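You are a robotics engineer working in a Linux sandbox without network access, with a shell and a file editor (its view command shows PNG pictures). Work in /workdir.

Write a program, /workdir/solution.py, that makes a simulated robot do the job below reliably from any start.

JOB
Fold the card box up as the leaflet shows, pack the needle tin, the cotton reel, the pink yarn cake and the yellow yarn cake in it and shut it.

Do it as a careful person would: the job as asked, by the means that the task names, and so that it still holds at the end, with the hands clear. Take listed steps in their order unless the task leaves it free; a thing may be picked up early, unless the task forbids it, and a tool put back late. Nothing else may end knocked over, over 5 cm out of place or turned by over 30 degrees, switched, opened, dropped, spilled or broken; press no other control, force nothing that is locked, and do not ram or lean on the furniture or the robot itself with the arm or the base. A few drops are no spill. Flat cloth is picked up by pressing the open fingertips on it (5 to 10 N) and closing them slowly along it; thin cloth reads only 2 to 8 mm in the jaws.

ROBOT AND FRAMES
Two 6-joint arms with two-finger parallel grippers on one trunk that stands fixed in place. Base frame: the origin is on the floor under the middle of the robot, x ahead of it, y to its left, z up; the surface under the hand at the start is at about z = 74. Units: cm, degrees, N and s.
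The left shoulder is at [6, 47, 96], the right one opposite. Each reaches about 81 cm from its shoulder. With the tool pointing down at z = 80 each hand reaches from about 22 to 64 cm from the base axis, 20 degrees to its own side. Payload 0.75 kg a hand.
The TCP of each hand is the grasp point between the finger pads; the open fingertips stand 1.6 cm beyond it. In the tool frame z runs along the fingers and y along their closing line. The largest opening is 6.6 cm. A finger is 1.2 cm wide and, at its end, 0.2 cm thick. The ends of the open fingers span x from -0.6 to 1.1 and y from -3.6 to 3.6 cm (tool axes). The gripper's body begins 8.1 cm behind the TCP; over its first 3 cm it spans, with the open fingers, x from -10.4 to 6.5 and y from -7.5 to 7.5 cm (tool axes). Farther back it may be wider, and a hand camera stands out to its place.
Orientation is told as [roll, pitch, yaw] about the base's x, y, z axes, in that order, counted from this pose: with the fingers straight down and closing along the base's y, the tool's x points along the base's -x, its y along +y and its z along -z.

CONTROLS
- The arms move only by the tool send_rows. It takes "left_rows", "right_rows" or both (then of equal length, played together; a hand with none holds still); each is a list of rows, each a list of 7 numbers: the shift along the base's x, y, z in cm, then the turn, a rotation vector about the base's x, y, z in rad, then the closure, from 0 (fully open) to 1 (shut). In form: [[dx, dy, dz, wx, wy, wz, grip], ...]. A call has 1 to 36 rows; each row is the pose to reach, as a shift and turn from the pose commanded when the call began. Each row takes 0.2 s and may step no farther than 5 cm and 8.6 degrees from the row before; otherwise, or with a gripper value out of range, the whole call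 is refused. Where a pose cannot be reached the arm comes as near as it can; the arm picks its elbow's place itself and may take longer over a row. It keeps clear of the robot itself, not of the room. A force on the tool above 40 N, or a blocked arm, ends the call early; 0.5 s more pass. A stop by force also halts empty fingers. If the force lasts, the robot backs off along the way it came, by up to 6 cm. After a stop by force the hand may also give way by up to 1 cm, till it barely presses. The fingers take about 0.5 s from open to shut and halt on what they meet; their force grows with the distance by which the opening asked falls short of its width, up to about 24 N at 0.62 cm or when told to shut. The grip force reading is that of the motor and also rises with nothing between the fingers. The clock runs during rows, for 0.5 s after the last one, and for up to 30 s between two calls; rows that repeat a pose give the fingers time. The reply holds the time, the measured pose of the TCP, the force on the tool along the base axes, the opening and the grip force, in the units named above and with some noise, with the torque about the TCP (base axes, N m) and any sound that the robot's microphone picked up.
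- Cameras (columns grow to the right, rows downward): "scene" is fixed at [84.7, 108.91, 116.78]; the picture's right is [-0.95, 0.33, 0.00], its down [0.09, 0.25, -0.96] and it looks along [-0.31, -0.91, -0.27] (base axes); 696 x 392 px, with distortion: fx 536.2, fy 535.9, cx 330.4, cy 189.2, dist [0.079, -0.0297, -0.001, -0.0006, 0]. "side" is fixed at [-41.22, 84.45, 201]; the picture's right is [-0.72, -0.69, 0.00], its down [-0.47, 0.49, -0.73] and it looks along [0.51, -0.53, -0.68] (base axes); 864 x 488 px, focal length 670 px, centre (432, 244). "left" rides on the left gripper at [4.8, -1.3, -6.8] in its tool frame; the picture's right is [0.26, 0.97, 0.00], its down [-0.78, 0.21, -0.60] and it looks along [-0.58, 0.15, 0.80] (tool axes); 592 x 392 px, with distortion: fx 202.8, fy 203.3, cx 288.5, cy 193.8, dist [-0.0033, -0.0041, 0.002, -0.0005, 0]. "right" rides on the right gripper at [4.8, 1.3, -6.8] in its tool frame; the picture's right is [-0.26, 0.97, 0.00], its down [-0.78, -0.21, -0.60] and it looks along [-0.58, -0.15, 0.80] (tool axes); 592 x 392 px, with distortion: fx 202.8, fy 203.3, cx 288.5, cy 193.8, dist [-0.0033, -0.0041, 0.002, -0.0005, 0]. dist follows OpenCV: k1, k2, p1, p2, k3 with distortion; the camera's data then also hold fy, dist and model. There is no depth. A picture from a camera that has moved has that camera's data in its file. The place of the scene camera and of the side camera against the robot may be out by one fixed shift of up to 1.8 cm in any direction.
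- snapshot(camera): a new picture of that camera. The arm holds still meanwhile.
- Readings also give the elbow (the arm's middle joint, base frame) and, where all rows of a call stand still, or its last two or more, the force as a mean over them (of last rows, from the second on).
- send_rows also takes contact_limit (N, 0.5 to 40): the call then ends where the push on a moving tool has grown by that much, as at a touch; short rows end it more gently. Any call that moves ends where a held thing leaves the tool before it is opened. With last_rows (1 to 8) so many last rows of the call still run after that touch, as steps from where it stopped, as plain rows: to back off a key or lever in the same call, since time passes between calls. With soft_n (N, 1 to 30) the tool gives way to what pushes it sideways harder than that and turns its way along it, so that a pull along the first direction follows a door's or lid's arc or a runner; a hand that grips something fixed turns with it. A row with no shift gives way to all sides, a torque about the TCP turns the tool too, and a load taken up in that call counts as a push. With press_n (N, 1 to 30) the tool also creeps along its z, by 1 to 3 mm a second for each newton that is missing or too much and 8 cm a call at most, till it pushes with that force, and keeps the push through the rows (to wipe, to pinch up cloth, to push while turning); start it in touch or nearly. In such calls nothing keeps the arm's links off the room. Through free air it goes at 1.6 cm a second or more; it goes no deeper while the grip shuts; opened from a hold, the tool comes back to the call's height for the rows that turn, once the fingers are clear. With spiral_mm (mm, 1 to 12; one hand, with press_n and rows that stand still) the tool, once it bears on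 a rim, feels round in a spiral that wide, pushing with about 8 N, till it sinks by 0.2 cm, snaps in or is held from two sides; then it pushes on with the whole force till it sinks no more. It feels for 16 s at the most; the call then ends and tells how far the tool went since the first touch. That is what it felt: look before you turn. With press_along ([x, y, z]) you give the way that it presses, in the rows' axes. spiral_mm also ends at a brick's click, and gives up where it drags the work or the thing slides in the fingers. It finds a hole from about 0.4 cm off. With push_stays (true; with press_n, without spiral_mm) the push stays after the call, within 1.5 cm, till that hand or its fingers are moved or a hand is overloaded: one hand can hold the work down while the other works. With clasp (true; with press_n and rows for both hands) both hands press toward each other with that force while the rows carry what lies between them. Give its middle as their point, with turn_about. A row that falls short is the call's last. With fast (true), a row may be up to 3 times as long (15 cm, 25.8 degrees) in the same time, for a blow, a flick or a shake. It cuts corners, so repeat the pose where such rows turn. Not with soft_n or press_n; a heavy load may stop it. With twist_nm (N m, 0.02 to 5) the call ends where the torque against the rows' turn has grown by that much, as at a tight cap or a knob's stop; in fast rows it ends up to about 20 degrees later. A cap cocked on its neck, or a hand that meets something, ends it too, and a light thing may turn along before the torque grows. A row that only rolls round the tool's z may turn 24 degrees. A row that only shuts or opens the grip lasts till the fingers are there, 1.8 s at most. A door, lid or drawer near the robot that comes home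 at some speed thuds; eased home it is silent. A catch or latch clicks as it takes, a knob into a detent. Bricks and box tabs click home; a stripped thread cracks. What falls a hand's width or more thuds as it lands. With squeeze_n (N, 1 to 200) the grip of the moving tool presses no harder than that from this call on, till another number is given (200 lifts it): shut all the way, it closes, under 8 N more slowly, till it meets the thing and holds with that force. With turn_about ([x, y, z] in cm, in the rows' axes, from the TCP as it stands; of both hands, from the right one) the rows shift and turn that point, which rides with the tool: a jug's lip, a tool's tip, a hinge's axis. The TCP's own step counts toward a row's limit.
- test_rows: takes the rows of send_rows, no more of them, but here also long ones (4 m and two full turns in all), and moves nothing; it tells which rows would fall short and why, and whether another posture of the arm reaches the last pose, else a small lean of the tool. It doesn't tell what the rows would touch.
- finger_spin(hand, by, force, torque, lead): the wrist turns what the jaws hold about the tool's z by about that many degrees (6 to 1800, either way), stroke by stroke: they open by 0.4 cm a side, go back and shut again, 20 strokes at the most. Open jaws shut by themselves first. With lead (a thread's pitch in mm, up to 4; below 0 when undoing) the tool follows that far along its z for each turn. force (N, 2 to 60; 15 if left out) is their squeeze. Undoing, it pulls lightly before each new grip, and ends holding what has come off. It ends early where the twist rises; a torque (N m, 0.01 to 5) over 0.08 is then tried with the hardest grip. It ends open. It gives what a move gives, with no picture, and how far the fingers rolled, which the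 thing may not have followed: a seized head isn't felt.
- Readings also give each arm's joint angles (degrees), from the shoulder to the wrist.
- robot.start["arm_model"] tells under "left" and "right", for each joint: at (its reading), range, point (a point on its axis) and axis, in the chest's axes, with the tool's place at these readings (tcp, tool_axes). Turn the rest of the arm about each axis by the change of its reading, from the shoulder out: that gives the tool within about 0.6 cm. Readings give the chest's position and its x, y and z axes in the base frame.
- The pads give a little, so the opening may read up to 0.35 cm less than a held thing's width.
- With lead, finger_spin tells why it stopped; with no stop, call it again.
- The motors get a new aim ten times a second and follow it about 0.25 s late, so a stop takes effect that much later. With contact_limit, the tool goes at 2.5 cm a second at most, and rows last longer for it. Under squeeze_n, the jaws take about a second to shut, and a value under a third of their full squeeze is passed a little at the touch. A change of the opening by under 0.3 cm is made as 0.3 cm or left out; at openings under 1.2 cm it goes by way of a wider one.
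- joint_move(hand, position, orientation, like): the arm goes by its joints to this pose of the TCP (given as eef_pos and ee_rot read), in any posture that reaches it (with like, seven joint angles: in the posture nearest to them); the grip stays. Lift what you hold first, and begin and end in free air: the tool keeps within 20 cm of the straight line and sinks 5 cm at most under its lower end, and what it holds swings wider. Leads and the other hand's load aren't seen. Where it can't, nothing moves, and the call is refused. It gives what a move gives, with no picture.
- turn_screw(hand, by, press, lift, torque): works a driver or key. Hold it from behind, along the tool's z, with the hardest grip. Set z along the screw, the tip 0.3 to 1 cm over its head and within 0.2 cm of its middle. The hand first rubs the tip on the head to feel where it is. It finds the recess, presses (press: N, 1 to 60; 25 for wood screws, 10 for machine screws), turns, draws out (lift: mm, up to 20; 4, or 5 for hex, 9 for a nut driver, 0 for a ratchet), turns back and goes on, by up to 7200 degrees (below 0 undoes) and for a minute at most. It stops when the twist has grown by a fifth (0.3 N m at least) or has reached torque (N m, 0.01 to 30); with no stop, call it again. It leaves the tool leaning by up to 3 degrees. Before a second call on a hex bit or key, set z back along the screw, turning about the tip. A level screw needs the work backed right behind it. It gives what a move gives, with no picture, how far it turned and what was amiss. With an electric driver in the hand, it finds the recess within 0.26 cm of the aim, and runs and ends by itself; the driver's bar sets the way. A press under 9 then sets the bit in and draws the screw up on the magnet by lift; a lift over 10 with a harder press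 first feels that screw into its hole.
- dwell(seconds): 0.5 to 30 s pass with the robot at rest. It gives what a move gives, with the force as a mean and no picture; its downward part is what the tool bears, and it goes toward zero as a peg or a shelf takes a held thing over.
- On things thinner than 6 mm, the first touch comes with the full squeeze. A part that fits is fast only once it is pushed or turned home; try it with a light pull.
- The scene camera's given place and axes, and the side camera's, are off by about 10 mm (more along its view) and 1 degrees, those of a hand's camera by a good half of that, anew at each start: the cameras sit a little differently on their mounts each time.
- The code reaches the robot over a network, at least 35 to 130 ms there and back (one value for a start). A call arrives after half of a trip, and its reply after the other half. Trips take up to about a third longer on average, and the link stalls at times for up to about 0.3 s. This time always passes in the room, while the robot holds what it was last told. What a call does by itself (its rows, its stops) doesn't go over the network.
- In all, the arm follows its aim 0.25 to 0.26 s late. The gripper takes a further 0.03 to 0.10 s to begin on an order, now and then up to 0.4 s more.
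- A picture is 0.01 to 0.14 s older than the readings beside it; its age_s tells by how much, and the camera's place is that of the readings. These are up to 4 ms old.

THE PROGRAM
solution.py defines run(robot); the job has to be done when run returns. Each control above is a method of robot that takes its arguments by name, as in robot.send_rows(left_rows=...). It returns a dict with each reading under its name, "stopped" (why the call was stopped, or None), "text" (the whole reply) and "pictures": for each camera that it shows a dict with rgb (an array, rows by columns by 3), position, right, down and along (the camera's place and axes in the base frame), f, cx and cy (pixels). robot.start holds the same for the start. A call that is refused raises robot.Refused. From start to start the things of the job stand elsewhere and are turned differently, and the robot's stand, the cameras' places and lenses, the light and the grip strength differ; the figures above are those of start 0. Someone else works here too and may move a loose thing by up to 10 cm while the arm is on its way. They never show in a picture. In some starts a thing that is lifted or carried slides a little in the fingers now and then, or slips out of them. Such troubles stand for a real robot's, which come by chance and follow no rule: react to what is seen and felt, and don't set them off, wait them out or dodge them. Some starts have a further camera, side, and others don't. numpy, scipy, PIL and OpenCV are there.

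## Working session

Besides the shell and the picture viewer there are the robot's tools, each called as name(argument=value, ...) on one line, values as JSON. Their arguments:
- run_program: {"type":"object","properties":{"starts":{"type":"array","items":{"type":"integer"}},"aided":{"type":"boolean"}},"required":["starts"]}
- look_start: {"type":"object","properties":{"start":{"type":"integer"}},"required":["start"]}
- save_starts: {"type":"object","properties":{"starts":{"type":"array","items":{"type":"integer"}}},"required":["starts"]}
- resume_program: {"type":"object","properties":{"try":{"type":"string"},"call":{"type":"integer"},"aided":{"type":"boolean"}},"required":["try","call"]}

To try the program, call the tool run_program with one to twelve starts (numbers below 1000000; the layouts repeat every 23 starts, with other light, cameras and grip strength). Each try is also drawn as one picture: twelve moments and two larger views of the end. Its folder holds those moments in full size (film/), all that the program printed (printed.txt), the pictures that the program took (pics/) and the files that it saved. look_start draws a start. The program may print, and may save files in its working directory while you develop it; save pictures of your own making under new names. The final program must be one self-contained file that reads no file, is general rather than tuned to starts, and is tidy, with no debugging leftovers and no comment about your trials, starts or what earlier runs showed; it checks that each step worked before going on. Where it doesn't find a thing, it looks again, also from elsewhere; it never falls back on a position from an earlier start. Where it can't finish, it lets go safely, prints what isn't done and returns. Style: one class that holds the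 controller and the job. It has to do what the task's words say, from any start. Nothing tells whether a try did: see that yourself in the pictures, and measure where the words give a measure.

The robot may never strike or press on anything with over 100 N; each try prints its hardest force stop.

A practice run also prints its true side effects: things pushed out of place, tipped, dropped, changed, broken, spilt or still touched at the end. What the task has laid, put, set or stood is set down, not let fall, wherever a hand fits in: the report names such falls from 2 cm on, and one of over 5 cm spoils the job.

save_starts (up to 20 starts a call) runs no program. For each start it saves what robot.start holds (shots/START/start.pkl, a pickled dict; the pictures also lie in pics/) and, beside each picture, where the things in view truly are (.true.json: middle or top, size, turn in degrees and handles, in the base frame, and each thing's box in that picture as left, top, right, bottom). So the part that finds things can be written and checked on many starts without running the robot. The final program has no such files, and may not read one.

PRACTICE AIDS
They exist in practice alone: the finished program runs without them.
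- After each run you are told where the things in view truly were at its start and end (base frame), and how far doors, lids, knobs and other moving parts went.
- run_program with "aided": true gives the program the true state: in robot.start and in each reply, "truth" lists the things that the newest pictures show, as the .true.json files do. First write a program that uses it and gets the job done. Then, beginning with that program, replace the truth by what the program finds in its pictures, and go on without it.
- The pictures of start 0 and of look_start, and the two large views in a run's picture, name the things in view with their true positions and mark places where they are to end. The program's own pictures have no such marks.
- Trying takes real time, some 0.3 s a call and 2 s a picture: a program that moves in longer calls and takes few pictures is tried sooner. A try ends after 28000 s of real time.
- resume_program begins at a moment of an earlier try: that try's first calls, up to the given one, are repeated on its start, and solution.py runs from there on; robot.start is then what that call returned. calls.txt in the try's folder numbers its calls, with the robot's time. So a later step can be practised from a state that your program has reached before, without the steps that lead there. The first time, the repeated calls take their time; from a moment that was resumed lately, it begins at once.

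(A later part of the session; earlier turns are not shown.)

run_program(starts=[124,125,126,127,128,129,130,131,132,133,134,135])

```text
start 124: the program ran to its end; ended at 1146 s after 545 calls; force stops 0; side effects: none; picture: runs/107_start124/film.png
truly, at the start (base frame, cm): card box middle [34.3, -6.3, 74.1], turned -36.0 degrees; needle tin middle [36.0, -35.1, 74.9], turned 119.0 degrees; card box inside top [34.4, -6.1, 74.3], turned -36.0 degrees; cotton reel middle [58.5, -22.2, 75.1], turned -101.0 degrees; pink yarn cake middle [42.9, 34.2, 75.2], turned 32.0 degrees; yellow yarn cake middle [42.4, 55.5, 75.2], turned -6.0 degrees; card box right front ear middle [36.4, -21.7, 74.1], turned to -0.0 degrees (shut 90.0, open 0.0); card box right side middle [43.0, -12.6, 74.1], turned to -0.0 degrees (shut 90.0, open 0.0); card box left lid wing middle [39.6, 17.6, 74.1], turned to 0.0 degrees (shut 90.0, open 0.0); card box front wall middle [27.6, -15.4, 74.1], turned to -0.0 degrees (shut 90.0, open 0.0); card box wall top middle [25.8, -17.8, 74.1], turned to -0.0 degrees (shut 90.0, open 0.0); card box lid flap middle [53.4, 20.0, 74.1], turned to 0.0 degrees (shut 90.0, open 0.0); card box inner wall middle [24.1, -20.2, 74.1], turned to 0.0 degrees (shut 90.0, open 0.0); card box lid middle [47.3, 11.6, 74.1], turned to 0.0 degrees (shut 90.0, open 0.0); card box right back ear middle [49.6, -3.5, 74.1], turned to 0.0 degrees (shut 90.0, open 0.0); card box left back ear middle [32.2, 9.2, 74.1], turned to 0.0 degrees (shut 90.0, open 0.0)
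truly, at the end (base frame, cm): card box middle [39.1, -0.4, 74.1], turned 0.0 degrees; needle tin middle [36.4, -3.9, 75.2], turned -180.0 degrees; card box inside top [39.1, -0.3, 74.3], turned 0.0 degrees; cotton reel middle [42.6, -3.5, 75.4], turned -121.0 degrees; pink yarn cake middle [36.0, 2.4, 75.5], turned 35.0 degrees; yellow yarn cake middle [42.0, 2.2, 75.5], turned 25.0 degrees; card box wall top middle [39.1, -8.8, 79.5], turned to 83.9 degrees (shut 90.0, open 0.0); card box front wall middle [39.1, -9.1, 76.8], turned to 89.5 degrees (shut 90.0, open 0.0); card box inner wall middle [39.1, -8.4, 76.9], turned to 95.3 degrees (shut 90.0, open 0.0); card box lid flap middle [39.1, -8.0, 77.2], turned to 87.2 degrees (shut 90.0, open 0.0); card box right front ear middle [44.3, -8.8, 76.8], turned to 89.6 degrees (shut 90.0, open 0.0); card box lid middle [39.1, 0.3, 79.4], turned to 92.5 degrees (shut 90.0, open 0.0); card box back wall middle [39.1, 8.3, 76.8], turned to 87.7 degrees (shut 90.0, open 0.0); card box left back ear middle [33.9, 7.9, 76.8], turned to 89.6 degrees (shut 90.0, open 0.0); card box right back ear middle [44.3, 7.9, 76.8], turned to 89.7 degrees (shut 90.0, open 0.0); card box left lid wing middle [31.7, 0.0, 77.4], turned to 97.1 degrees (shut 90.0, open 0.0)
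truly, parts that move: card box right front ear turns from 90 (shut) to 0 (open) degrees: -0 at the start, -50.1 to 155 on the way, 89.6 at the end; card box right side turns from 90 (shut) to 0 (open) degrees: -0 at the start, -0 to 153.5 on the way, 90.8 at the end; card box left lid wing turns from 90 (shut) to 0 (open) degrees: 0 at the start, 0 to 163.6 on the way, 97.1 at the end; card box front wall turns from 90 (shut) to 0 (open) degrees: -0 at the start, -0.1 to 90.5 on the way, 89.5 at the end; card box wall top turns from 90 (shut) to 0 (open) degrees: -0 at the start, -0.1 to 98 on the way, 83.9 at the end; card box lid flap turns from 90 (shut) to 0 (open) degrees: 0 at the start, 0 to 130.7 on the way, 87.2 at the end; card box inner wall turns from 90 (shut) to 0 (open) degrees: 0 at the start, 0 to 110.1 on the way, 95.3 at the end; card box lid turns from 90 (shut) to 0 (open) degrees: 0 at the start, -1.5 to 92.5 on the way, 92.5 at the end
The box is folded, packed and shut.

start 125: the program ran to its end; ended at 1038 s after 509 calls; force stops 0; side effects: none; picture: runs/107_start125/film.png
truly, at the start (base frame, cm): card box middle [39.5, -4.7, 74.1], turned 26.0 degrees; needle tin middle [34.4, -43.9, 74.9], turned -5.0 degrees; card box inside top [39.5, -4.6, 74.3], turned 26.0 degrees; cotton reel middle [30.7, -26.4, 75.1], turned 158.0 degrees; pink yarn cake middle [32.2, 38.4, 75.2], turned 127.0 degrees; yellow yarn cake middle [48.1, 39.0, 75.2], turned -121.0 degrees; card box lid middle [29.8, 15.2, 74.1], turned to 0.0 degrees (shut 90.0, open 0.0); card box back wall middle [34.6, 5.5, 74.1], turned to -0.0 degrees (shut 90.0, open 0.0); card box right lid wing middle [38.5, 19.8, 74.1], turned to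 0.0 degrees (shut 90.0, open 0.0); card box right back ear middle [44.3, 10.1, 74.1], turned to 0.0 degrees (shut 90.0, open 0.0); card box left lid wing middle [20.9, 11.2, 74.1], turned to 0.0 degrees (shut 90.0, open 0.0); card box left back ear middle [24.9, 0.7, 74.1], turned to 0.0 degrees (shut 90.0, open 0.0); card box lid flap middle [25.3, 24.5, 74.1], turned to 0.0 degrees (shut 90.0, open 0.0); card box left front ear middle [34.8, -19.6, 74.1], turned to -0.0 degrees (shut 90.0, open 0.0); card box right side middle [49.3, 0.0, 74.1], turned to -0.0 degrees (shut 90.0, open 0.0); card box left side middle [29.8, -9.5, 74.1], turned to -0.0 degrees (shut 90.0, open 0.0)
truly, at the end (base frame, cm): card box middle [39.5, -0.1, 74.1], turned 1.0 degrees; needle tin middle [37.0, -3.5, 75.2], turned 1.0 degrees; card box inside top [39.5, 0.1, 74.3], turned 1.0 degrees; cotton reel middle [44.0, -3.0, 75.4], turned 136.0 degrees; pink yarn cake middle [36.2, 2.7, 75.5], turned 139.0 degrees; yellow yarn cake middle [43.2, 2.8, 75.5], turned -109.0 degrees; card box wall top middle [39.6, -8.4, 79.5], turned to 85.3 degrees (shut 90.0, open 0.0); card box front wall middle [39.6, -8.7, 76.8], turned to 89.5 degrees (shut 90.0, open 0.0); card box inner wall middle [39.6, -8.0, 76.9], turned to 93.9 degrees (shut 90.0, open 0.0); card box lid flap middle [39.6, -7.6, 77.2], turned to 87.2 degrees (shut 90.0, open 0.0); card box left front ear middle [34.4, -8.5, 76.8], turned to 89.6 degrees (shut 90.0, open 0.0); card box right front ear middle [44.8, -8.3, 76.8], turned to 89.6 degrees (shut 90.0, open 0.0); card box lid middle [39.5, 0.6, 79.4], turned to 92.6 degrees (shut 90.0, open 0.0); card box back wall middle [39.3, 8.7, 76.8], turned to 87.6 degrees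 (shut 90.0, open 0.0); card box left back ear middle [34.1, 8.2, 76.8], turned to 89.5 degrees (shut 90.0, open 0.0); card box right back ear middle [44.5, 8.4, 76.8], turned to 89.5 degrees (shut 90.0, open 0.0)
truly, parts that move: card box lid turns from 90 (shut) to 0 (open) degrees: 0 at the start, -1.4 to 92.6 on the way, 92.6 at the end; card box back wall turns from 90 (shut) to 0 (open) degrees: -0 at the start, -1.2 to 90.5 on the way, 87.6 at the end; card box right lid wing turns from 90 (shut) to 0 (open) degrees: 0 at the start, 0 to 159.9 on the way, 94.2 at the end; card box right back ear turns from 90 (shut) to 0 (open) degrees: 0 at the start, -54.1 to 154.6 on the way, 89.5 at the end; card box left lid wing turns from 90 (shut) to 0 (open) degrees: 0 at the start, 0 to 160.8 on the way, 95.1 at the end; card box left back ear turns from 90 (shut) to 0 (open) degrees: 0 at the start, -60.1 to 155.8 on the way, 89.5 at the end; card box lid flap turns from 90 (shut) to 0 (open) degrees: 0 at the start, 0 to 132.5 on the way, 87.2 at the end; card box left front ear turns from 90 (shut) to 0 (open) degrees: -0 at the start, -60.1 to 155.8 on the way, 89.6 at the end
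The box is folded, packed and shut.

start 126: the program ran to its end; ended at 1067 s after 512 calls; force stops 1, the hardest at 40 N; side effects: none; picture: runs/107_start126/film.png
truly, at the start (base frame, cm): card box middle [34.2, 4.4, 74.1], turned 11.0 degrees; needle tin middle [35.8, -35.1, 74.9], turned -16.0 degrees; card box inside top [34.2, 4.6, 74.3], turned 11.0 degrees; cotton reel middle [36.9, -21.2, 75.1], turned -39.0 degrees; pink yarn cake middle [28.7, 49.5, 75.2], turned 146.0 degrees; yellow yarn cake middle [47.9, 32.3, 75.2], turned 23.0 degrees; card box lid middle [29.9, 26.1, 74.1], turned to 0.0 degrees (shut 90.0, open 0.0); card box right lid wing middle [39.4, 28.4, 74.1], turned to 0.0 degrees (shut 90.0, open 0.0); card box back wall middle [32.0, 15.5, 74.1], turned to -0.0 degrees (shut 90.0, open 0.0); card box right back ear middle [42.6, 17.6, 74.1], turned to 0.0 degrees (shut 90.0, open 0.0); card box inner wall middle [37.6, -12.5, 74.1], turned to -0.0 degrees (shut 90.0, open 0.0); card box wall top middle [37.0, -9.6, 74.1], turned to -0.0 degrees (shut 90.0, open 0.0); card box front wall middle [36.4, -6.7, 74.1], turned to -0.0 degrees (shut 90.0, open 0.0); card box left front ear middle [25.8, -8.7, 74.1], turned to -0.0 degrees (shut 90.0, open 0.0); card box left lid wing middle [20.3, 24.6, 74.1], turned to 0.0 degrees (shut 90.0, open 0.0); card box lid flap middle [27.9, 36.3, 74.1], turned to 0.0 degrees (shut 90.0, open 0.0)
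truly, at the end (base frame, cm): card box middle [39.5, -0.7, 74.1], turned -1.0 degrees; needle tin middle [37.1, -4.4, 75.2], turned -1.0 degrees; card box inside top [39.5, -0.5, 74.3], turned -1.0 degrees; pink yarn cake middle [36.7, 2.3, 75.5], turned 140.0 degrees; yellow yarn cake middle [43.3, 2.0, 75.5], turned 30.0 degrees; card box wall top middle [39.4, -9.1, 79.5], turned to 85.2 degrees (shut 90.0, open 0.0); card box front wall middle [39.4, -9.4, 76.8], turned to 89.5 degrees (shut 90.0, open 0.0); card box inner wall middle [39.4, -8.7, 76.9], turned to 94.0 degrees (shut 90.0, open 0.0); card box lid flap middle [39.4, -8.2, 77.2], turned to 87.2 degrees (shut 90.0, open 0.0); card box right front ear middle [44.6, -9.1, 76.8], turned to 89.6 degrees (shut 90.0, open 0.0); card box left front ear middle [34.2, -9.0, 76.8], turned to 89.6 degrees (shut 90.0, open 0.0); card box lid middle [39.5, 0.0, 79.4], turned to 92.5 degrees (shut 90.0, open 0.0); card box back wall middle [39.6, 8.1, 76.8], turned to 87.7 degrees (shut 90.0, open 0.0); card box right back ear middle [44.9, 7.5, 76.8], turned to 89.5 degrees (shut 90.0, open 0.0); card box left back ear middle [34.4, 7.7, 76.8], turned to 89.6 degrees (shut 90.0, open 0.0); card box right lid wing middle [46.9, -0.5, 77.4], turned to 97.5 degrees (shut 90.0, open 0.0)
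truly, parts that move: card box lid turns from 90 (shut) to 0 (open) degrees: 0 at the start, -1.5 to 92.5 on the way, 92.5 at the end; card box right lid wing turns from 90 (shut) to 0 (open) degrees: 0 at the start, 0 to 165.8 on the way, 97.5 at the end; card box back wall turns from 90 (shut) to 0 (open) degrees: -0 at the start, -0.4 to 90.5 on the way, 87.7 at the end; card box right back ear turns from 90 (shut) to 0 (open) degrees: 0 at the start, -43.8 to 155.6 on the way, 89.5 at the end; card box inner wall turns from 90 (shut) to 0 (open) degrees: -0 at the start, -0 to 109.1 on the way, 94 at the end; card box wall top turns from 90 (shut) to 0 (open) degrees: -0 at the start, -0 to 97.6 on the way, 85.2 at the end; card box front wall turns from 90 (shut) to 0 (open) degrees: -0 at the start, -0.1 to 90.5 on the way, 89.5 at the end; card box left front ear turns from 90 (shut) to 0 (open) degrees: -0 at the start, -69.5 to 156 on the way, 89.6 at the end
The box is folded, packed and shut.

start 127: the program ran to its end; ended at 1017 s after 492 calls; force stops 0; side effects: none; picture: runs/107_start127/film.png
truly, at the start (base frame, cm): card box middle [41.5, -0.7, 74.1], turned 23.0 degrees; needle tin middle [42.6, -35.3, 74.9], turned 62.0 degrees; card box inside top [41.4, -0.6, 74.3], turned 23.0 degrees; cotton reel middle [50.9, -46.1, 75.1], turned -140.0 degrees; pink yarn cake middle [48.8, 33.5, 75.2], turned 65.0 degrees; yellow yarn cake middle [65.1, 24.0, 75.2], turned 110.0 degrees; card box back wall middle [37.0, 9.7, 74.1], turned to -0.0 degrees (shut 90.0, open 0.0); card box left back ear middle [27.1, 5.3, 74.1], turned to 0.0 degrees (shut 90.0, open 0.0); card box lid middle [32.7, 19.6, 74.1], turned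 to -0.0 degrees (shut 90.0, open 0.0); card box left lid wing middle [23.6, 16.0, 74.1], turned to 0.0 degrees (shut 90.0, open 0.0); card box right back ear middle [46.9, 13.9, 74.1], turned to 0.0 degrees (shut 90.0, open 0.0); card box right lid wing middle [41.5, 23.8, 74.1], turned to 0.0 degrees (shut 90.0, open 0.0); card box left side middle [31.5, -5.0, 74.1], turned to -0.0 degrees (shut 90.0, open 0.0); card box right side middle [51.4, 3.5, 74.1], turned to -0.0 degrees (shut 90.0, open 0.0); card box lid flap middle [28.6, 29.1, 74.1], turned to 0.0 degrees (shut 90.0, open 0.0); card box left front ear middle [36.0, -15.4, 74.1], turned to -0.0 degrees (shut 90.0, open 0.0)
truly, at the end (base frame, cm): card box middle [40.2, -0.6, 74.1], turned 0.0 degrees; needle tin middle [37.3, -4.1, 75.2], turned 0.0 degrees; card box inside top [40.2, -0.4, 74.3], turned 0.0 degrees; cotton reel middle [44.5, -3.5, 75.4], turned -141.0 degrees; pink yarn cake middle [37.2, 2.0, 75.5], turned 73.0 degrees; yellow yarn cake middle [42.7, 2.0, 75.5], turned 128.0 degrees; card box wall top middle [40.2, -8.9, 79.5], turned to 85.5 degrees (shut 90.0, open 0.0); card box front wall middle [40.2, -9.2, 76.8], turned to 89.5 degrees (shut 90.0, open 0.0); card box inner wall middle [40.2, -8.5, 76.9], turned to 93.7 degrees (shut 90.0, open 0.0); card box lid flap middle [40.2, -8.1, 77.2], turned to 87.2 degrees (shut 90.0, open 0.0); card box left front ear middle [35.0, -8.9, 76.8], turned to 89.6 degrees (shut 90.0, open 0.0); card box right front ear middle [45.4, -8.9, 76.8], turned to 89.6 degrees (shut 90.0, open 0.0); card box lid middle [40.2, 0.1, 79.4], turned to 92.6 degrees (shut 90.0, open 0.0); card box back wall middle [40.1, 8.2, 76.8], turned to 87.6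 degrees (shut 90.0, open 0.0); card box left back ear middle [34.9, 7.8, 76.8], turned to 89.5 degrees (shut 90.0, open 0.0); card box right back ear middle [45.4, 7.8, 76.8], turned to 89.5 degrees (shut 90.0, open 0.0)
truly, parts that move: card box back wall turns from 90 (shut) to 0 (open) degrees: -0 at the start, -1.1 to 90.5 on the way, 87.6 at the end; card box left back ear turns from 90 (shut) to 0 (open) degrees: 0 at the start, -57 to 156.1 on the way, 89.5 at the end; card box lid turns from 90 (shut) to 0 (open) degrees: -0 at the start, -1.6 to 92.6 on the way, 92.6 at the end; card box left lid wing turns from 90 (shut) to 0 (open) degrees: 0 at the start, 0 to 158 on the way, 93.4 at the end; card box right back ear turns from 90 (shut) to 0 (open) degrees: 0 at the start, -51.9 to 154.6 on the way, 89.5 at the end; card box right lid wing turns from 90 (shut) to 0 (open) degrees: 0 at the start, 0 to 159.6 on the way, 94.5 at the end; card box left side turns from 90 (shut) to 0 (open) degrees: -0 at the start, -0 to 154.3 on the way, 89.9 at the end; card box right side turns from 90 (shut) to 0 (open) degrees: -0 at the start, -0 to 152.8 on the way, 89.5 at the end
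The box is folded, packed and shut.

start 128: the program ran to its end; ended at 1154 s after 551 calls; force stops 0; side effects: none; picture: runs/107_start128/film.png
truly, at the start (base frame, cm): card box middle [48.0, -6.8, 74.1], turned 9.0 degrees; needle tin middle [54.8, -49.4, 74.9], turned -87.0 degrees; card box inside top [48.0, -6.6, 74.3], turned 9.0 degrees; cotton reel middle [45.8, -49.7, 75.1], turned -146.0 degrees; pink yarn cake middle [52.1, 33.3, 75.2], turned -133.0 degrees; yellow yarn cake middle [40.9, 45.8, 75.2], turned 18.0 degrees; card box left lid wing middle [35.0, 14.0, 74.1], turned to 0.0 degrees (shut 90.0, open 0.0); card box left back ear middle [35.6, 2.7, 74.1], turned to 0.0 degrees (shut 90.0, open 0.0); card box lid middle [44.7, 15.1, 74.1], turned to 0.0 degrees (shut 90.0, open 0.0); card box back wall middle [46.3, 4.4, 74.1], turned to -0.0 degrees (shut 90.0, open 0.0); card box lid flap middle [43.2, 25.3, 74.1], turned to 0.0 degrees (shut 90.0, open 0.0); card box left front ear middle [39.0, -19.5, 74.1], turned to -0.0 degrees (shut 90.0, open 0.0); card box left side middle [37.3, -8.4, 74.1], turned to -0.0 degrees (shut 90.0, open 0.0); card box right lid wing middle [54.3, 16.9, 74.1], turned to 0.0 degrees (shut 90.0, open 0.0); card box wall top middle [50.1, -21.0, 74.1], turned to -0.0 degrees (shut 90.0, open 0.0); card box inner wall middle [50.6, -23.9, 74.1], turned to -0.0 degrees (shut 90.0, open 0.0)
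truly, at the end (base frame, cm): card box middle [40.0, -0.5, 74.1], turned 1.0 degrees; needle tin middle [37.3, -4.0, 75.2], turned -179.0 degrees; card box inside top [40.0, -0.3, 74.3], turned 1.0 degrees; cotton reel middle [44.1, -3.6, 75.4], turned -142.0 degrees; pink yarn cake middle [37.0, 2.3, 75.5], turned -125.0 degrees; yellow yarn cake middle [43.6, 2.4, 75.5], turned 20.0 degrees; card box wall top middle [40.1, -8.8, 79.5], turned to 85.6 degrees (shut 90.0, open 0.0); card box front wall middle [40.1, -9.1, 76.8], turned to 89.5 degrees (shut 90.0, open 0.0); card box inner wall middle [40.1, -8.4, 76.9], turned to 93.6 degrees (shut 90.0, open 0.0); card box lid flap middle [40.1, -8.0, 77.1], turned to 87.0 degrees (shut 90.0, open 0.0); card box left front ear middle [34.9, -8.9, 76.8], turned to 89.6 degrees (shut 90.0, open 0.0); card box right front ear middle [45.3, -8.7, 76.8], turned to 89.6 degrees (shut 90.0, open 0.0); card box lid middle [40.0, 0.2, 79.4], turned to 92.7 degrees (shut 90.0, open 0.0); card box back wall middle [39.8, 8.3, 76.8], turned to 87.7 degrees (shut 90.0, open 0.0); card box left back ear middle [34.6, 7.8, 76.8], turned to 89.6 degrees (shut 90.0, open 0.0); card box right back ear middle [45.0, 8.0, 76.8], turned to 89.5 degrees (shut 90.0, open 0.0)
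truly, parts that move: card box left lid wing turns from 90 (shut) to 0 (open) degrees: 0 at the start, 0 to 161.5 on the way, 95.6 at the end; card box left back ear turns from 90 (shut) to 0 (open) degrees: 0 at the start, -66.3 to 155.5 on the way, 89.6 at the end; card box lid turns from 90 (shut) to 0 (open) degrees: 0 at the start, -1.5 to 92.7 on the way, 92.7 at the end; card box back wall turns from 90 (shut) to 0 (open) degrees: -0 at the start, -0.5 to 90.5 on the way, 87.7 at the end; card box lid flap turns from 90 (shut) to 0 (open) degrees: 0 at the start, 0 to 130.7 on the way, 87 at the end; card box left front ear turns from 90 (shut) to 0 (open) degrees: -0 at the start, -66.3 to 156.1 on the way, 89.6 at the end; card box left side turns from 90 (shut) to 0 (open) degrees: -0 at the start, -0 to 157.2 on the way, 90.3 at the end; card box right lid wing turns from 90 (shut) to 0 (open) degrees: 0 at the start, 0 to 164.2 on the way, 97.4 at the end
The box is folded, packed and shut.

start 129: the program ran to its end; ended at 1096 s after 522 calls; force stops 0; side effects: none; picture: runs/107_start129/film.png
truly, at the start (base frame, cm): card box middle [42.7, -5.1, 74.1], turned 28.0 degrees; needle tin middle [58.9, -45.1, 74.9], turned -73.0 degrees; card box inside top [42.6, -5.0, 74.3], turned 28.0 degrees; cotton reel middle [48.8, -44.0, 75.1], turned 59.0 degrees; pink yarn cake middle [37.9, 32.8, 75.2], turned 105.0 degrees; yellow yarn cake middle [50.4, 27.4, 75.2], turned 143.0 degrees; card box lid middle [32.1, 14.3, 74.1], turned to -0.0 degrees (shut 90.0, open 0.0); card box left front ear middle [38.5, -20.2, 74.1], turned to -0.0 degrees (shut 90.0, open 0.0); card box back wall middle [37.3, 4.8, 74.1],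 turned to -0.0 degrees (shut 90.0, open 0.0); card box left lid wing middle [23.4, 10.0, 74.1], turned to 0.0 degrees (shut 90.0, open 0.0); card box right lid wing middle [40.5, 19.3, 74.1], turned to 0.0 degrees (shut 90.0, open 0.0); card box lid flap middle [27.2, 23.4, 74.1], turned to 0.0 degrees (shut 90.0, open 0.0); card box left side middle [33.1, -10.3, 74.1], turned to -0.0 degrees (shut 90.0, open 0.0); card box left back ear middle [27.8, -0.4, 74.1], turned to 0.0 degrees (shut 90.0, open 0.0); card box front wall middle [48.1, -15.1, 74.1], turned to -0.0 degrees (shut 90.0, open 0.0); card box right back ear middle [46.8, 9.9, 74.1], turned to 0.0 degrees (shut 90.0, open 0.0)
truly, at the end (base frame, cm): card box middle [39.8, 0.1, 74.1], turned 0.0 degrees; needle tin middle [37.5, -3.3, 75.2], turned 1.0 degrees; card box inside top [39.8, 0.2, 74.3], turned 0.0 degrees; cotton reel middle [44.3, -2.9, 75.4], turned 56.0 degrees; pink yarn cake middle [36.8, 2.9, 75.5], turned 113.0 degrees; yellow yarn cake middle [43.2, 2.8, 75.5], turned 148.0 degrees; card box wall top middle [39.8, -8.3, 79.5], turned to 84.0 degrees (shut 90.0, open 0.0); card box front wall middle [39.8, -8.6, 76.8], turned to 89.5 degrees (shut 90.0, open 0.0); card box inner wall middle [39.8, -7.9, 76.9], turned to 95.2 degrees (shut 90.0, open 0.0); card box lid flap middle [39.8, -7.5, 77.2], turned to 87.1 degrees (shut 90.0, open 0.0); card box right front ear middle [45.0, -8.3, 76.8], turned to 89.6 degrees (shut 90.0, open 0.0); card box left front ear middle [34.6, -8.3, 76.8], turned to 89.6 degrees (shut 90.0, open 0.0); card box lid middle [39.8, 0.8, 79.4], turned to 92.6 degrees (shut 90.0, open 0.0); card box back wall middle [39.8, 8.8, 76.8], turned to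 87.7 degrees (shut 90.0, open 0.0); card box left back ear middle [34.5, 8.4, 76.8], turned to 89.7 degrees (shut 90.0, open 0.0); card box right back ear middle [44.9, 8.4, 76.8], turned to 89.5 degrees (shut 90.0, open 0.0)
truly, parts that move: card box lid turns from 90 (shut) to 0 (open) degrees: -0 at the start, -1.6 to 92.6 on the way, 92.6 at the end; card box left front ear turns from 90 (shut) to 0 (open) degrees: -0 at the start, -63.6 to 155.7 on the way, 89.6 at the end; card box back wall turns from 90 (shut) to 0 (open) degrees: -0 at the start, -0.9 to 90.5 on the way, 87.7 at the end; card box left lid wing turns from 90 (shut) to 0 (open) degrees: 0 at the start, 0 to 160.9 on the way, 95.2 at the end; card box right lid wing turns from 90 (shut) to 0 (open) degrees: 0 at the start, 0 to 166 on the way, 98.2 at the end; card box lid flap turns from 90 (shut) to 0 (open) degrees: 0 at the start, 0 to 128.7 on the way, 87.1 at the end; card box left side turns from 90 (shut) to 0 (open) degrees: -0 at the start, -0 to 156.3 on the way, 90.1 at the end; card box left back ear turns from 90 (shut) to 0 (open) degrees: 0 at the start, -63.6 to 157.3 on the way, 89.7 at the end
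The box is folded, packed and shut.

start 130: the program ran to its end; ended at 1038 s after 484 calls; force stops 0; side effects: none; picture: runs/107_start130/film.png
truly, at the start (base frame, cm): card box middle [42.5, -13.3, 74.1], turned 9.0 degrees; needle tin middle [45.7, -49.3, 74.9], turned -98.0 degrees; card box inside top [42.5, -13.1, 74.3], turned 9.0 degrees; cotton reel middle [59.7, -27.3, 75.1], turned -81.0 degrees; pink yarn cake middle [36.1, 38.3, 75.2], turned -116.0 degrees; yellow yarn cake middle [59.0, 33.4, 75.2], turned 8.0 degrees; card box front wall middle [44.3, -24.5, 74.1], turned to -0.0 degrees (shut 90.0, open 0.0); card box wall top middle [44.8, -27.4, 74.1], turned to -0.0 degrees (shut 90.0, open 0.0); card box left front ear middle [33.6, -26.1, 74.1], turned to -0.0 degrees (shut 90.0, open 0.0); card box left lid wing middle [29.3, 7.4, 74.1], turned to 0.0 degrees (shut 90.0, open 0.0); card box lid middle [39.0, 8.6, 74.1], turned to 0.0 degrees (shut 90.0, open 0.0); card box inner wall middle [45.2, -30.3, 74.1], turned to -0.0 degrees (shut 90.0, open 0.0); card box left side middle [31.8, -15.0, 74.1], turned to 0.0 degrees (shut 90.0, open 0.0); card box lid flap middle [37.4, 18.8, 74.1], turned to 0.0 degrees (shut 90.0, open 0.0); card box right front ear middle [55.0, -22.7, 74.1], turned to -0.0 degrees (shut 90.0, open 0.0); card box back wall middle [40.7, -2.1, 74.1], turned to -0.0 degrees (shut 90.0, open 0.0)
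truly, at the end (base frame, cm): card box middle [38.9, -0.5, 74.1], turned 0.0 degrees; needle tin middle [36.1, -4.1, 75.2], turned 180.0 degrees; cotton reel middle [42.5, -3.7, 75.4], turned -75.0 degrees; pink yarn cake middle [35.9, 2.2, 75.5], turned -102.0 degrees; yellow yarn cake middle [42.1, 2.1, 75.5], turned 124.0 degrees; card box wall top middle [38.8, -8.8, 79.5], turned to 83.3 degrees (shut 90.0, open 0.0); card box front wall middle [38.8, -9.2, 76.8], turned to 89.5 degrees (shut 90.0, open 0.0); card box inner wall middle [38.8, -8.5, 76.9], turned to 95.9 degrees (shut 90.0, open 0.0); card box lid flap middle [38.8, -8.0, 77.2], turned to 87.3 degrees (shut 90.0, open 0.0); card box right front ear middle [44.0, -8.9, 76.8], turned to 89.6 degrees (shut 90.0, open 0.0); card box left front ear middle [33.6, -8.8, 76.8], turned to 89.6 degrees (shut 90.0, open 0.0); card box lid middle [38.9, 0.2, 79.4], turned to 92.4 degrees (shut 90.0, open 0.0); card box back wall middle [39.0, 8.3, 76.8], turned to 87.7 degrees (shut 90.0, open 0.0); card box left back ear middle [33.8, 7.9, 76.8], turned to 89.6 degrees (shut 90.0, open 0.0); card box right back ear middle [44.2, 7.8, 76.8], turned to 89.8 degrees (shut 90.0, open 0.0); card box right lid wing middle [46.5, -0.2, 77.4], turned to 94.3 degrees (shut 90.0, open 0.0)
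truly, parts that move: card box front wall turns from 90 (shut) to 0 (open) degrees: -0 at the start, -0.1 to 90.5 on the way, 89.5 at the end; card box wall top turns from 90 (shut) to 0 (open) degrees: -0 at the start, -0.1 to 98.1 on the way, 83.3 at the end; card box left front ear turns from 90 (shut) to 0 (open) degrees: -0 at the start, -68.5 to 155.8 on the way, 89.6 at the end; card box left lid wing turns from 90 (shut) to 0 (open) degrees: 0 at the start, 0 to 162.4 on the way, 96.4 at the end; card box lid turns from 90 (shut) to 0 (open) degrees: 0 at the start, -1.6 to 92.4 on the way, 92.4 at the end; card box inner wall turns from 90 (shut) to 0 (open) degrees: -0 at the start, -0 to 109.4 on the way, 95.9 at the end; card box left side turns from 90 (shut) to 0 (open) degrees: 0 at the start, 0 to 157.8 on the way, 90 at the end; card box lid flap turns from 90 (shut) to 0 (open) degrees: 0 at the start, 0 to 129.4 on the way, 87.3 at the end
The box is folded, packed and shut.

start 131: the program ran to its end; ended at 997 s after 457 calls; force stops 0; side effects: none; picture: runs/107_start131/film.png
truly, at the start (base frame, cm): card box middle [34.5, -7.6, 74.1], turned 6.0 degrees; needle tin middle [30.8, -47.4, 74.9], turned -91.0 degrees; card box inside top [34.4, -7.5, 74.3], turned 6.0 degrees; cotton reel middle [52.3, -47.3, 75.1], turned 37.0 degrees; pink yarn cake middle [37.8, 38.3, 75.2], turned -174.0 degrees; yellow yarn cake middle [56.1, 28.6, 75.2], turned 143.0 degrees; card box back wall middle [33.3, 3.6, 74.1], turned to -0.0 degrees (shut 90.0, open 0.0); card box lid middle [32.2, 14.4, 74.1], turned to 0.0 degrees (shut 90.0, open 0.0); card box right back ear middle [44.1, 4.6, 74.1], turned to 0.0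 degrees (shut 90.0, open 0.0); card box right lid wing middle [41.9, 15.7, 74.1], turned to 0.0 degrees (shut 90.0, open 0.0); card box left back ear middle [22.6, 2.5, 74.1], turned to 0.0 degrees (shut 90.0, open 0.0); card box inner wall middle [36.2, -24.8, 74.1], turned to -0.0 degrees (shut 90.0, open 0.0); card box left lid wing middle [22.5, 13.7, 74.1], turned to 0.0 degrees (shut 90.0, open 0.0); card box wall top middle [35.9, -21.9, 74.1], turned to -0.0 degrees (shut 90.0, open 0.0); card box right side middle [45.2, -6.6, 74.1], turned to -0.0 degrees (shut 90.0, open 0.0); card box front wall middle [35.6, -18.9, 74.1], turned to -0.0 degrees (shut 90.0, open 0.0)
truly, at the end (base frame, cm): card box middle [39.5, -0.8, 74.1], turned 0.0 degrees; needle tin middle [37.1, -4.3, 75.2], turned 180.0 degrees; card box inside top [39.5, -0.6, 74.3], turned 0.0 degrees; cotton reel middle [44.1, -3.7, 75.4], turned 37.0 degrees; pink yarn cake middle [36.3, 2.0, 75.5], turned -159.0 degrees; yellow yarn cake middle [43.0, 1.9, 75.5], turned 148.0 degrees; card box wall top middle [39.5, -9.2, 79.5], turned to 85.4 degrees (shut 90.0, open 0.0); card box front wall middle [39.5, -9.5, 76.8], turned to 89.5 degrees (shut 90.0, open 0.0); card box inner wall middle [39.5, -8.8, 76.9], turned to 93.8 degrees (shut 90.0, open 0.0); card box lid flap middle [39.5, -8.3, 77.2], turned to 87.3 degrees (shut 90.0, open 0.0); card box right front ear middle [44.7, -9.2, 76.8], turned to 89.6 degrees (shut 90.0, open 0.0); card box left front ear middle [34.3, -9.1, 76.8], turned to 89.6 degrees (shut 90.0, open 0.0); card box lid middle [39.5, -0.1, 79.4], turned to 92.4 degrees (shut 90.0, open 0.0); card box back wall middle [39.6, 7.9, 76.8], turned to 87.6 degrees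 (shut 90.0, open 0.0); card box left back ear middle [34.4, 7.6, 76.8], turned to 89.6 degrees (shut 90.0, open 0.0); card box right back ear middle [44.8, 7.5, 76.8], turned to 89.5 degrees (shut 90.0, open 0.0)
truly, parts that move: card box back wall turns from 90 (shut) to 0 (open) degrees: -0 at the start, -0.5 to 90.5 on the way, 87.6 at the end; card box lid turns from 90 (shut) to 0 (open) degrees: 0 at the start, -1.5 to 92.4 on the way, 92.4 at the end; card box right back ear turns from 90 (shut) to 0 (open) degrees: 0 at the start, -33.7 to 156.1 on the way, 89.5 at the end; card box right lid wing turns from 90 (shut) to 0 (open) degrees: 0 at the start, 0 to 162.5 on the way, 96.3 at the end; card box left back ear turns from 90 (shut) to 0 (open) degrees: 0 at the start, -60.4 to 156.1 on the way, 89.6 at the end; card box inner wall turns from 90 (shut) to 0 (open) degrees: -0 at the start, -0 to 110.3 on the way, 93.8 at the end; card box left lid wing turns from 90 (shut) to 0 (open) degrees: 0 at the start, 0 to 160.2 on the way, 94.8 at the end; card box wall top turns from 90 (shut) to 0 (open) degrees: -0 at the start, -0.1 to 97.5 on the way, 85.4 at the end
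The box is folded, packed and shut.

start 132: the program ran to its end; ended at 1076 s after 498 calls; force stops 0; side effects: none; picture: runs/107_start132/film.png
truly, at the start (base frame, cm): card box middle [42.6, -10.6, 74.1], turned 5.0 degrees; needle tin middle [46.7, -40.2, 74.9], turned 160.0 degrees; card box inside top [42.6, -10.4, 74.3], turned 5.0 degrees; cotton reel middle [73.4, -42.8, 75.1], turned 125.0 degrees; pink yarn cake middle [68.1, 30.2, 75.2], turned 175.0 degrees; yellow yarn cake middle [52.5, 33.1, 75.2], turned 77.0 degrees; card box left front ear middle [32.9, -22.7, 74.1], turned to -0.0 degrees (shut 90.0, open 0.0); card box front wall middle [43.6, -21.9, 74.1], turned to -0.0 degrees (shut 90.0, open 0.0); card box left side middle [31.9, -11.5, 74.1], turned to -0.0 degrees (shut 90.0, open 0.0); card box wall top middle [43.9, -24.9, 74.1], turned to -0.0 degrees (shut 90.0, open 0.0); card box inner wall middle [44.1, -27.8, 74.1], turned to -0.0 degrees (shut 90.0, open 0.0); card box left lid wing middle [31.0, 10.9, 74.1], turned to 0.0 degrees (shut 90.0, open 0.0); card box left back ear middle [30.9, -0.3, 74.1], turned to 0.0 degrees (shut 90.0, open 0.0); card box lid middle [40.7, 11.4, 74.1], turned to 0.0 degrees (shut 90.0, open 0.0); card box back wall middle [41.7, 0.7, 74.1], turned to -0.0 degrees (shut 90.0, open 0.0); card box right front ear middle [54.4, -20.9, 74.1], turned to -0.0 degrees (shut 90.0, open 0.0)
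truly, at the end (base frame, cm): card box middle [39.5, -0.5, 74.1], turned -1.0 degrees; card box inside top [39.5, -0.3, 74.3], turned -1.0 degrees; cotton reel middle [43.7, -3.7, 75.4], turned 123.0 degrees; pink yarn cake middle [35.8, 2.1, 75.5], turned -170.0 degrees; yellow yarn cake middle [43.3, 2.1, 75.5], turned 82.0 degrees; card box wall top middle [39.4, -8.9, 79.5], turned to 85.2 degrees (shut 90.0, open 0.0); card box front wall middle [39.4, -9.2, 76.8], turned to 89.5 degrees (shut 90.0, open 0.0); card box inner wall middle [39.4, -8.5, 76.9], turned to 94.0 degrees (shut 90.0, open 0.0); card box lid flap middle [39.4, -8.0, 77.2], turned to 87.3 degrees (shut 90.0, open 0.0); card box left front ear middle [34.2, -8.8, 76.8], turned to 89.6 degrees (shut 90.0, open 0.0); card box right front ear middle [44.7, -8.9, 76.8], turned to 89.6 degrees (shut 90.0, open 0.0); card box lid middle [39.5, 0.2, 79.4], turned to 92.4 degrees (shut 90.0, open 0.0); card box back wall middle [39.6, 8.3, 76.8], turned to 87.7 degrees (shut 90.0, open 0.0); card box right back ear middle [44.9, 7.8, 76.8], turned to 89.5 degrees (shut 90.0, open 0.0); card box left back ear middle [34.4, 7.9, 76.8], turned to 89.8 degrees (shut 90.0, open 0.0); card box left lid wing middle [32.0, 0.0, 77.4], turned to 94.8 degrees (shut 90.0, open 0.0)
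truly, parts that move: card box left front ear turns from 90 (shut) to 0 (open) degrees: -0 at the start, -53.3 to 155.7 on the way, 89.6 at the end; card box front wall turns from 90 (shut) to 0 (open) degrees: -0 at the start, -0.1 to 90.5 on the way, 89.5 at the end; card box left side turns from 90 (shut) to 0 (open) degrees: -0 at the start, -0 to 153.2 on the way, 90 at the end; card box wall top turns from 90 (shut) to 0 (open) degrees: -0 at the start, -0 to 97.4 on the way, 85.2 at the end; card box inner wall turns from 90 (shut) to 0 (open) degrees: -0 at the start, -0 to 109.7 on the way, 94 at the end; card box left lid wing turns from 90 (shut) to 0 (open) degrees: 0 at the start, 0 to 160.1 on the way, 94.8 at the end; card box left back ear turns from 90 (shut) to 0 (open) degrees: 0 at the start, -53.2 to 156.2 on the way, 89.8 at the end; card box lid turns from 90 (shut) to 0 (open) degrees: 0 at the start, -1.5 to 92.4 on the way, 92.4 at the end
The box is folded, packed and shut.

start 133: the program ran to its end; ended at 1029 s after 497 calls; force stops 0; side effects: none; picture: runs/107_start133/film.png
truly, at the start (base frame, cm): card box middle [34.1, -6.0, 74.1], turned 7.0 degrees; needle tin middle [43.1, -38.1, 74.9], turned -24.0 degrees; card box inside top [34.0, -5.9, 74.3], turned 7.0 degrees; cotton reel middle [57.8, -33.6, 75.1], turned -144.0 degrees; pink yarn cake middle [53.7, 36.9, 75.2], turned -73.0 degrees; yellow yarn cake middle [28.3, 36.7, 75.2], turned 173.0 degrees; card box front wall middle [35.3, -17.3, 74.1], turned to -0.0 degrees (shut 90.0, open 0.0); card box wall top middle [35.7, -20.2, 74.1], turned to -0.0 degrees (shut 90.0, open 0.0); card box lid middle [31.5, 16.0, 74.1], turned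 to 0.0 degrees (shut 90.0, open 0.0); card box inner wall middle [36.0, -23.2, 74.1], turned to -0.0 degrees (shut 90.0, open 0.0); card box right front ear middle [46.1, -16.0, 74.1], turned to -0.0 degrees (shut 90.0, open 0.0); card box back wall middle [32.8, 5.2, 74.1], turned to -0.0 degrees (shut 90.0, open 0.0); card box right lid wing middle [41.2, 17.4, 74.1], turned to 0.0 degrees (shut 90.0, open 0.0); card box left lid wing middle [21.8, 15.2, 74.1], turned to 0.0 degrees (shut 90.0, open 0.0); card box left front ear middle [24.6, -18.4, 74.1], turned to -0.0 degrees (shut 90.0, open 0.0); card box right back ear middle [43.5, 6.4, 74.1], turned to 0.0 degrees (shut 90.0, open 0.0)
truly, at the end (base frame, cm): card box middle [39.7, -0.1, 74.1], turned 1.0 degrees; needle tin middle [36.9, -3.5, 75.2], turned 0.0 degrees; cotton reel middle [43.9, -3.2, 75.4], turned -143.0 degrees; pink yarn cake middle [36.6, 2.5, 75.5], turned -68.0 degrees; yellow yarn cake middle [43.0, 2.7, 75.5], turned -175.0 degrees; card box wall top middle [39.8, -8.4, 79.5], turned to 84.1 degrees (shut 90.0, open 0.0); card box front wall middle [39.8, -8.8, 76.8], turned to 89.5 degrees (shut 90.0, open 0.0); card box inner wall middle [39.8, -8.1, 76.9], turned to 95.1 degrees (shut 90.0, open 0.0); card box lid flap middle [39.8, -7.6, 77.3], turned to 87.4 degrees (shut 90.0, open 0.0); card box left front ear middle [34.6, -8.5, 76.8], turned to 89.6 degrees (shut 90.0, open 0.0); card box right front ear middle [45.0, -8.4, 76.8], turned to 89.6 degrees (shut 90.0, open 0.0); card box lid middle [39.7, 0.6, 79.5], turned to 92.3 degrees (shut 90.0, open 0.0); card box back wall middle [39.6, 8.7, 76.8], turned to 87.6 degrees (shut 90.0, open 0.0); card box left back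 ear middle [34.4, 8.2, 76.8], turned to 89.5 degrees (shut 90.0, open 0.0); card box left lid wing middle [32.2, 0.2, 77.4], turned to 95.4 degrees (shut 90.0, open 0.0); card box right lid wing middle [47.2, 0.4, 77.4], turned to 96.6 degrees (shut 90.0, open 0.0)
truly, parts that move: card box front wall turns from 90 (shut) to 0 (open) degrees: -0 at the start, -0.1 to 90.5 on the way, 89.5 at the end; card box wall top turns from 90 (shut) to 0 (open) degrees: -0 at the start, -0.1 to 98.5 on the way, 84.1 at the end; card box lid turns from 90 (shut) to 0 (open) degrees: 0 at the start, -1.8 to 92.3 on the way, 92.3 at the end; card box inner wall turns from 90 (shut) to 0 (open) degrees: -0 at the start, -0 to 109.8 on the way, 95.1 at the end; card box right front ear turns from 90 (shut) to 0 (open) degrees: -0 at the start, -49.3 to 155.3 on the way, 89.6 at the end; card box back wall turns from 90 (shut) to 0 (open) degrees: -0 at the start, -0.7 to 90.5 on the way, 87.6 at the end; card box right lid wing turns from 90 (shut) to 0 (open) degrees: 0 at the start, 0 to 163.3 on the way, 96.6 at the end; card box left lid wing turns from 90 (shut) to 0 (open) degrees: 0 at the start, 0 to 161.2 on the way, 95.4 at the end
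The box is folded, packed and shut.

start 134: the program ran to its end; ended at 1057 s after 526 calls; force stops 0; side effects: none; picture: runs/107_start134/film.png
truly, at the start (base frame, cm): card box middle [47.6, -6.5, 74.1], turned 23.0 degrees; needle tin middle [35.8, -37.3, 74.9], turned 44.0 degrees; card box inside top [47.6, -6.3, 74.3], turned 23.0 degrees; cotton reel middle [44.4, -54.7, 75.1], turned -119.0 degrees; pink yarn cake middle [35.6, 34.2, 75.2], turned -163.0 degrees; yellow yarn cake middle [43.5, 31.2, 75.2], turned -83.0 degrees; card box left front ear middle [42.1, -21.0, 74.1], turned to -0.0 degrees (shut 90.0, open 0.0); card box left side middle [37.7, -10.7, 74.1], turned to -0.0 degrees (shut 90.0, open 0.0); card box front wall middle [52.0, -16.9, 74.1], turned to -0.0 degrees (shut 90.0, open 0.0); card box wall top middle [53.2, -19.6, 74.1], turned to -0.0 degrees (shut 90.0, open 0.0); card box left lid wing middle [29.9, 10.4, 74.1], turned to 0.0 degrees (shut 90.0, open 0.0); card box inner wall middle [54.3, -22.4, 74.1], turned to -0.0 degrees (shut 90.0, open 0.0); card box lid middle [39.0, 13.9, 74.1], turned to 0.0 degrees (shut 90.0, open 0.0); card box lid flap middle [35.0, 23.4, 74.1], turned to 0.0 degrees (shut 90.0, open 0.0); card box left back ear middle [33.3, -0.3, 74.1], turned to 0.0 degrees (shut 90.0, open 0.0); card box back wall middle [43.2, 4.0, 74.1], turned to -0.0 degrees (shut 90.0, open 0.0)
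truly, at the end (base frame, cm): card box middle [39.6, -0.7, 74.1], turned 0.0 degrees; needle tin middle [36.7, -4.0, 75.2], turned 0.0 degrees; card box inside top [39.6, -0.5, 74.3], turned 0.0 degrees; cotton reel middle [43.8, -4.0, 75.4], turned -152.0 degrees; pink yarn cake middle [36.7, 2.0, 75.5], turned -152.0 degrees; yellow yarn cake middle [43.0, 1.7, 75.5], turned -77.0 degrees; card box wall top middle [39.5, -9.1, 79.5], turned to 85.8 degrees (shut 90.0, open 0.0); card box front wall middle [39.5, -9.4, 76.8], turned to 89.5 degrees (shut 90.0, open 0.0); card box inner wall middle [39.5, -8.7, 76.9], turned to 93.4 degrees (shut 90.0, open 0.0); card box lid flap middle [39.5, -8.2, 77.2], turned to 87.2 degrees (shut 90.0, open 0.0); card box right front ear middle [44.7, -9.1, 76.8], turned to 89.6 degrees (shut 90.0, open 0.0); card box left front ear middle [34.3, -9.0, 76.8], turned to 89.6 degrees (shut 90.0, open 0.0); card box lid middle [39.6, 0.0, 79.4], turned to 92.5 degrees (shut 90.0, open 0.0); card box back wall middle [39.6, 8.1, 76.8], turned to 87.6 degrees (shut 90.0, open 0.0); card box left back ear middle [34.4, 7.7, 76.8], turned to 89.6 degrees (shut 90.0, open 0.0); card box right back ear middle [44.8, 7.6, 76.8], turned to 89.5 degrees (shut 90.0, open 0.0)
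truly, parts that move: card box left front ear turns from 90 (shut) to 0 (open) degrees: -0 at the start, -58.8 to 155.7 on the way, 89.6 at the end; card box left side turns from 90 (shut) to 0 (open) degrees: -0 at the start, -0 to 154.8 on the way, 90 at the end; card box front wall turns from 90 (shut) to 0 (open) degrees: -0 at the start, -0.1 to 90.5 on the way, 89.5 at the end; card box wall top turns from 90 (shut) to 0 (open) degrees: -0 at the start, -0.1 to 97.6 on the way, 85.8 at the end; card box left lid wing turns from 90 (shut) to 0 (open) degrees: 0 at the start, 0 to 158 on the way, 93.7 at the end; card box inner wall turns from 90 (shut) to 0 (open) degrees: -0 at the start, -0 to 109.2 on the way, 93.4 at the end; card box lid turns from 90 (shut) to 0 (open) degrees: 0 at the start, -1.6 to 92.5 on the way, 92.5 at the end; card box lid flap turns from 90 (shut) to 0 (open) degrees: 0 at the start, 0 to 130.3 on the way, 87.2 at the end
The box is folded, packed and shut.

start 135: the program ran to its end; ended at 1148 s after 552 calls; force stops 0; side effects: none; picture: runs/107_start135/film.png
truly, at the start (base frame, cm): card box middle [44.6, -5.7, 74.1], turned 30.0 degrees; needle tin middle [38.0, -52.7, 74.9], turned -40.0 degrees; card box inside top [44.5, -5.6, 74.3], turned 30.0 degrees; cotton reel middle [33.6, -27.4, 75.1], turned -159.0 degrees; pink yarn cake middle [40.8, 30.3, 75.2], turned 178.0 degrees; yellow yarn cake middle [53.9, 30.2, 75.2], turned -136.0 degrees; card box left side middle [35.3, -11.2, 74.1], turned to -0.0 degrees (shut 90.0, open 0.0); card box lid middle [33.5, 13.4, 74.1], turned to 0.0 degrees (shut 90.0, open 0.0); card box left lid wing middle [24.9, 8.8, 74.1], turned to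 0.0 degrees (shut 90.0, open 0.0); card box left front ear middle [40.9, -20.9, 74.1], turned to -0.0 degrees (shut 90.0, open 0.0); card box back wall middle [38.9, 4.1, 74.1], turned to -0.0 degrees (shut 90.0, open 0.0); card box lid flap middle [28.3, 22.3, 74.1], turned to 0.0 degrees (shut 90.0, open 0.0); card box right lid wing middle [41.8, 18.6, 74.1], turned to 0.0 degrees (shut 90.0, open 0.0); card box left back ear middle [29.6, -1.4, 74.1], turned to 0.0 degrees (shut 90.0, open 0.0); card box right back ear middle [48.3, 9.4, 74.1], turned to 0.0 degrees (shut 90.0, open 0.0); card box front wall middle [50.3, -15.5, 74.1], turned to -0.0 degrees (shut 90.0, open 0.0)
truly, at the end (base frame, cm): card box middle [38.9, 0.0, 74.1], turned 0.0 degrees; needle tin middle [36.1, -3.6, 75.2], turned 179.0 degrees; card box inside top [38.9, 0.2, 74.3], turned 0.0 degrees; cotton reel middle [43.2, -3.2, 75.4], turned 177.0 degrees; pink yarn cake middle [35.5, 2.6, 75.5], turned -176.0 degrees; yellow yarn cake middle [42.2, 2.7, 75.5], turned -131.0 degrees; card box wall top middle [38.9, -8.3, 79.5], turned to 85.4 degrees (shut 90.0, open 0.0); card box front wall middle [38.9, -8.6, 76.8], turned to 89.5 degrees (shut 90.0, open 0.0); card box inner wall middle [38.9, -7.9, 76.9], turned to 93.8 degrees (shut 90.0, open 0.0); card box lid flap middle [38.9, -7.5, 77.2], turned to 87.3 degrees (shut 90.0, open 0.0); card box left front ear middle [33.7, -8.3, 76.8], turned to 89.6 degrees (shut 90.0, open 0.0); card box lid middle [39.0, 0.8, 79.4], turned to 92.4 degrees (shut 90.0, open 0.0); card box back wall middle [39.0, 8.8, 76.8], turned to 87.7 degrees (shut 90.0, open 0.0); card box left back ear middle [33.8, 8.4, 76.8], turned to 89.7 degrees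 (shut 90.0, open 0.0); card box left lid wing middle [31.4, 0.5, 77.4], turned to 95.4 degrees (shut 90.0, open 0.0); card box right lid wing middle [46.4, 0.4, 77.4], turned to 96.3 degrees (shut 90.0, open 0.0)
truly, parts that move: card box left side turns from 90 (shut) to 0 (open) degrees: -0 at the start, -0 to 155.1 on the way, 90.1 at the end; card box lid turns from 90 (shut) to 0 (open) degrees: 0 at the start, -1.4 to 92.4 on the way, 92.4 at the end; card box left lid wing turns from 90 (shut) to 0 (open) degrees: 0 at the start, 0 to 160.7 on the way, 95.4 at the end; card box left front ear turns from 90 (shut) to 0 (open) degrees: -0 at the start, -59.5 to 155 on the way, 89.6 at the end; card box back wall turns from 90 (shut) to 0 (open) degrees: -0 at the start, -0.6 to 90.5 on the way, 87.7 at the end; card box lid flap turns from 90 (shut) to 0 (open) degrees: 0 at the start, 0 to 129.8 on the way, 87.3 at the end; card box right lid wing turns from 90 (shut) to 0 (open) degrees: 0 at the start, 0 to 162.4 on the way, 96.3 at the end; card box left back ear turns from 90 (shut) to 0 (open) degrees: 0 at the start, -59.5 to 156.1 on the way, 89.7 at the end
The box is folded, packed and shut.
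```

```bash
cd /workdir && ls runs/107_start126 runs/107_start126/film; ls runs/107_start126/pics | tail -8; ls runs/107_start132/pics | tail -8; head -5 runs/107_start126/calls.txt | cut -c1-250; grep -i -E "stop|thud|left the" runs/107_*/calls.txt | cut -c1-260 | head -30
```

```text
runs/107_start126:
calls.txt
film
film.png
pics
printed.txt
solution.py

runs/107_start126/film:
00_0s.png
01_38s.png
02_80s.png
03_118s.png
04_171s.png
05_240s.png
06_379s.png
07_522s.png
08_687s.png
09_805s.png
10_945s.png
11_1067s.png
530_left.json
530_left.png
544_right.json
544_right.png
546_right.json
546_right.png
568_right.json
568_right.png
516_left.json
516_left.png
529_right.json
529_right.png
531_right.json
531_right.png
553_right.json
553_right.png
1 0.9 s joint_move
2 2.9 s send_rows
3 3.7 s joint_move
4 6.4 s send_rows
5 8.6 s send_rows
```

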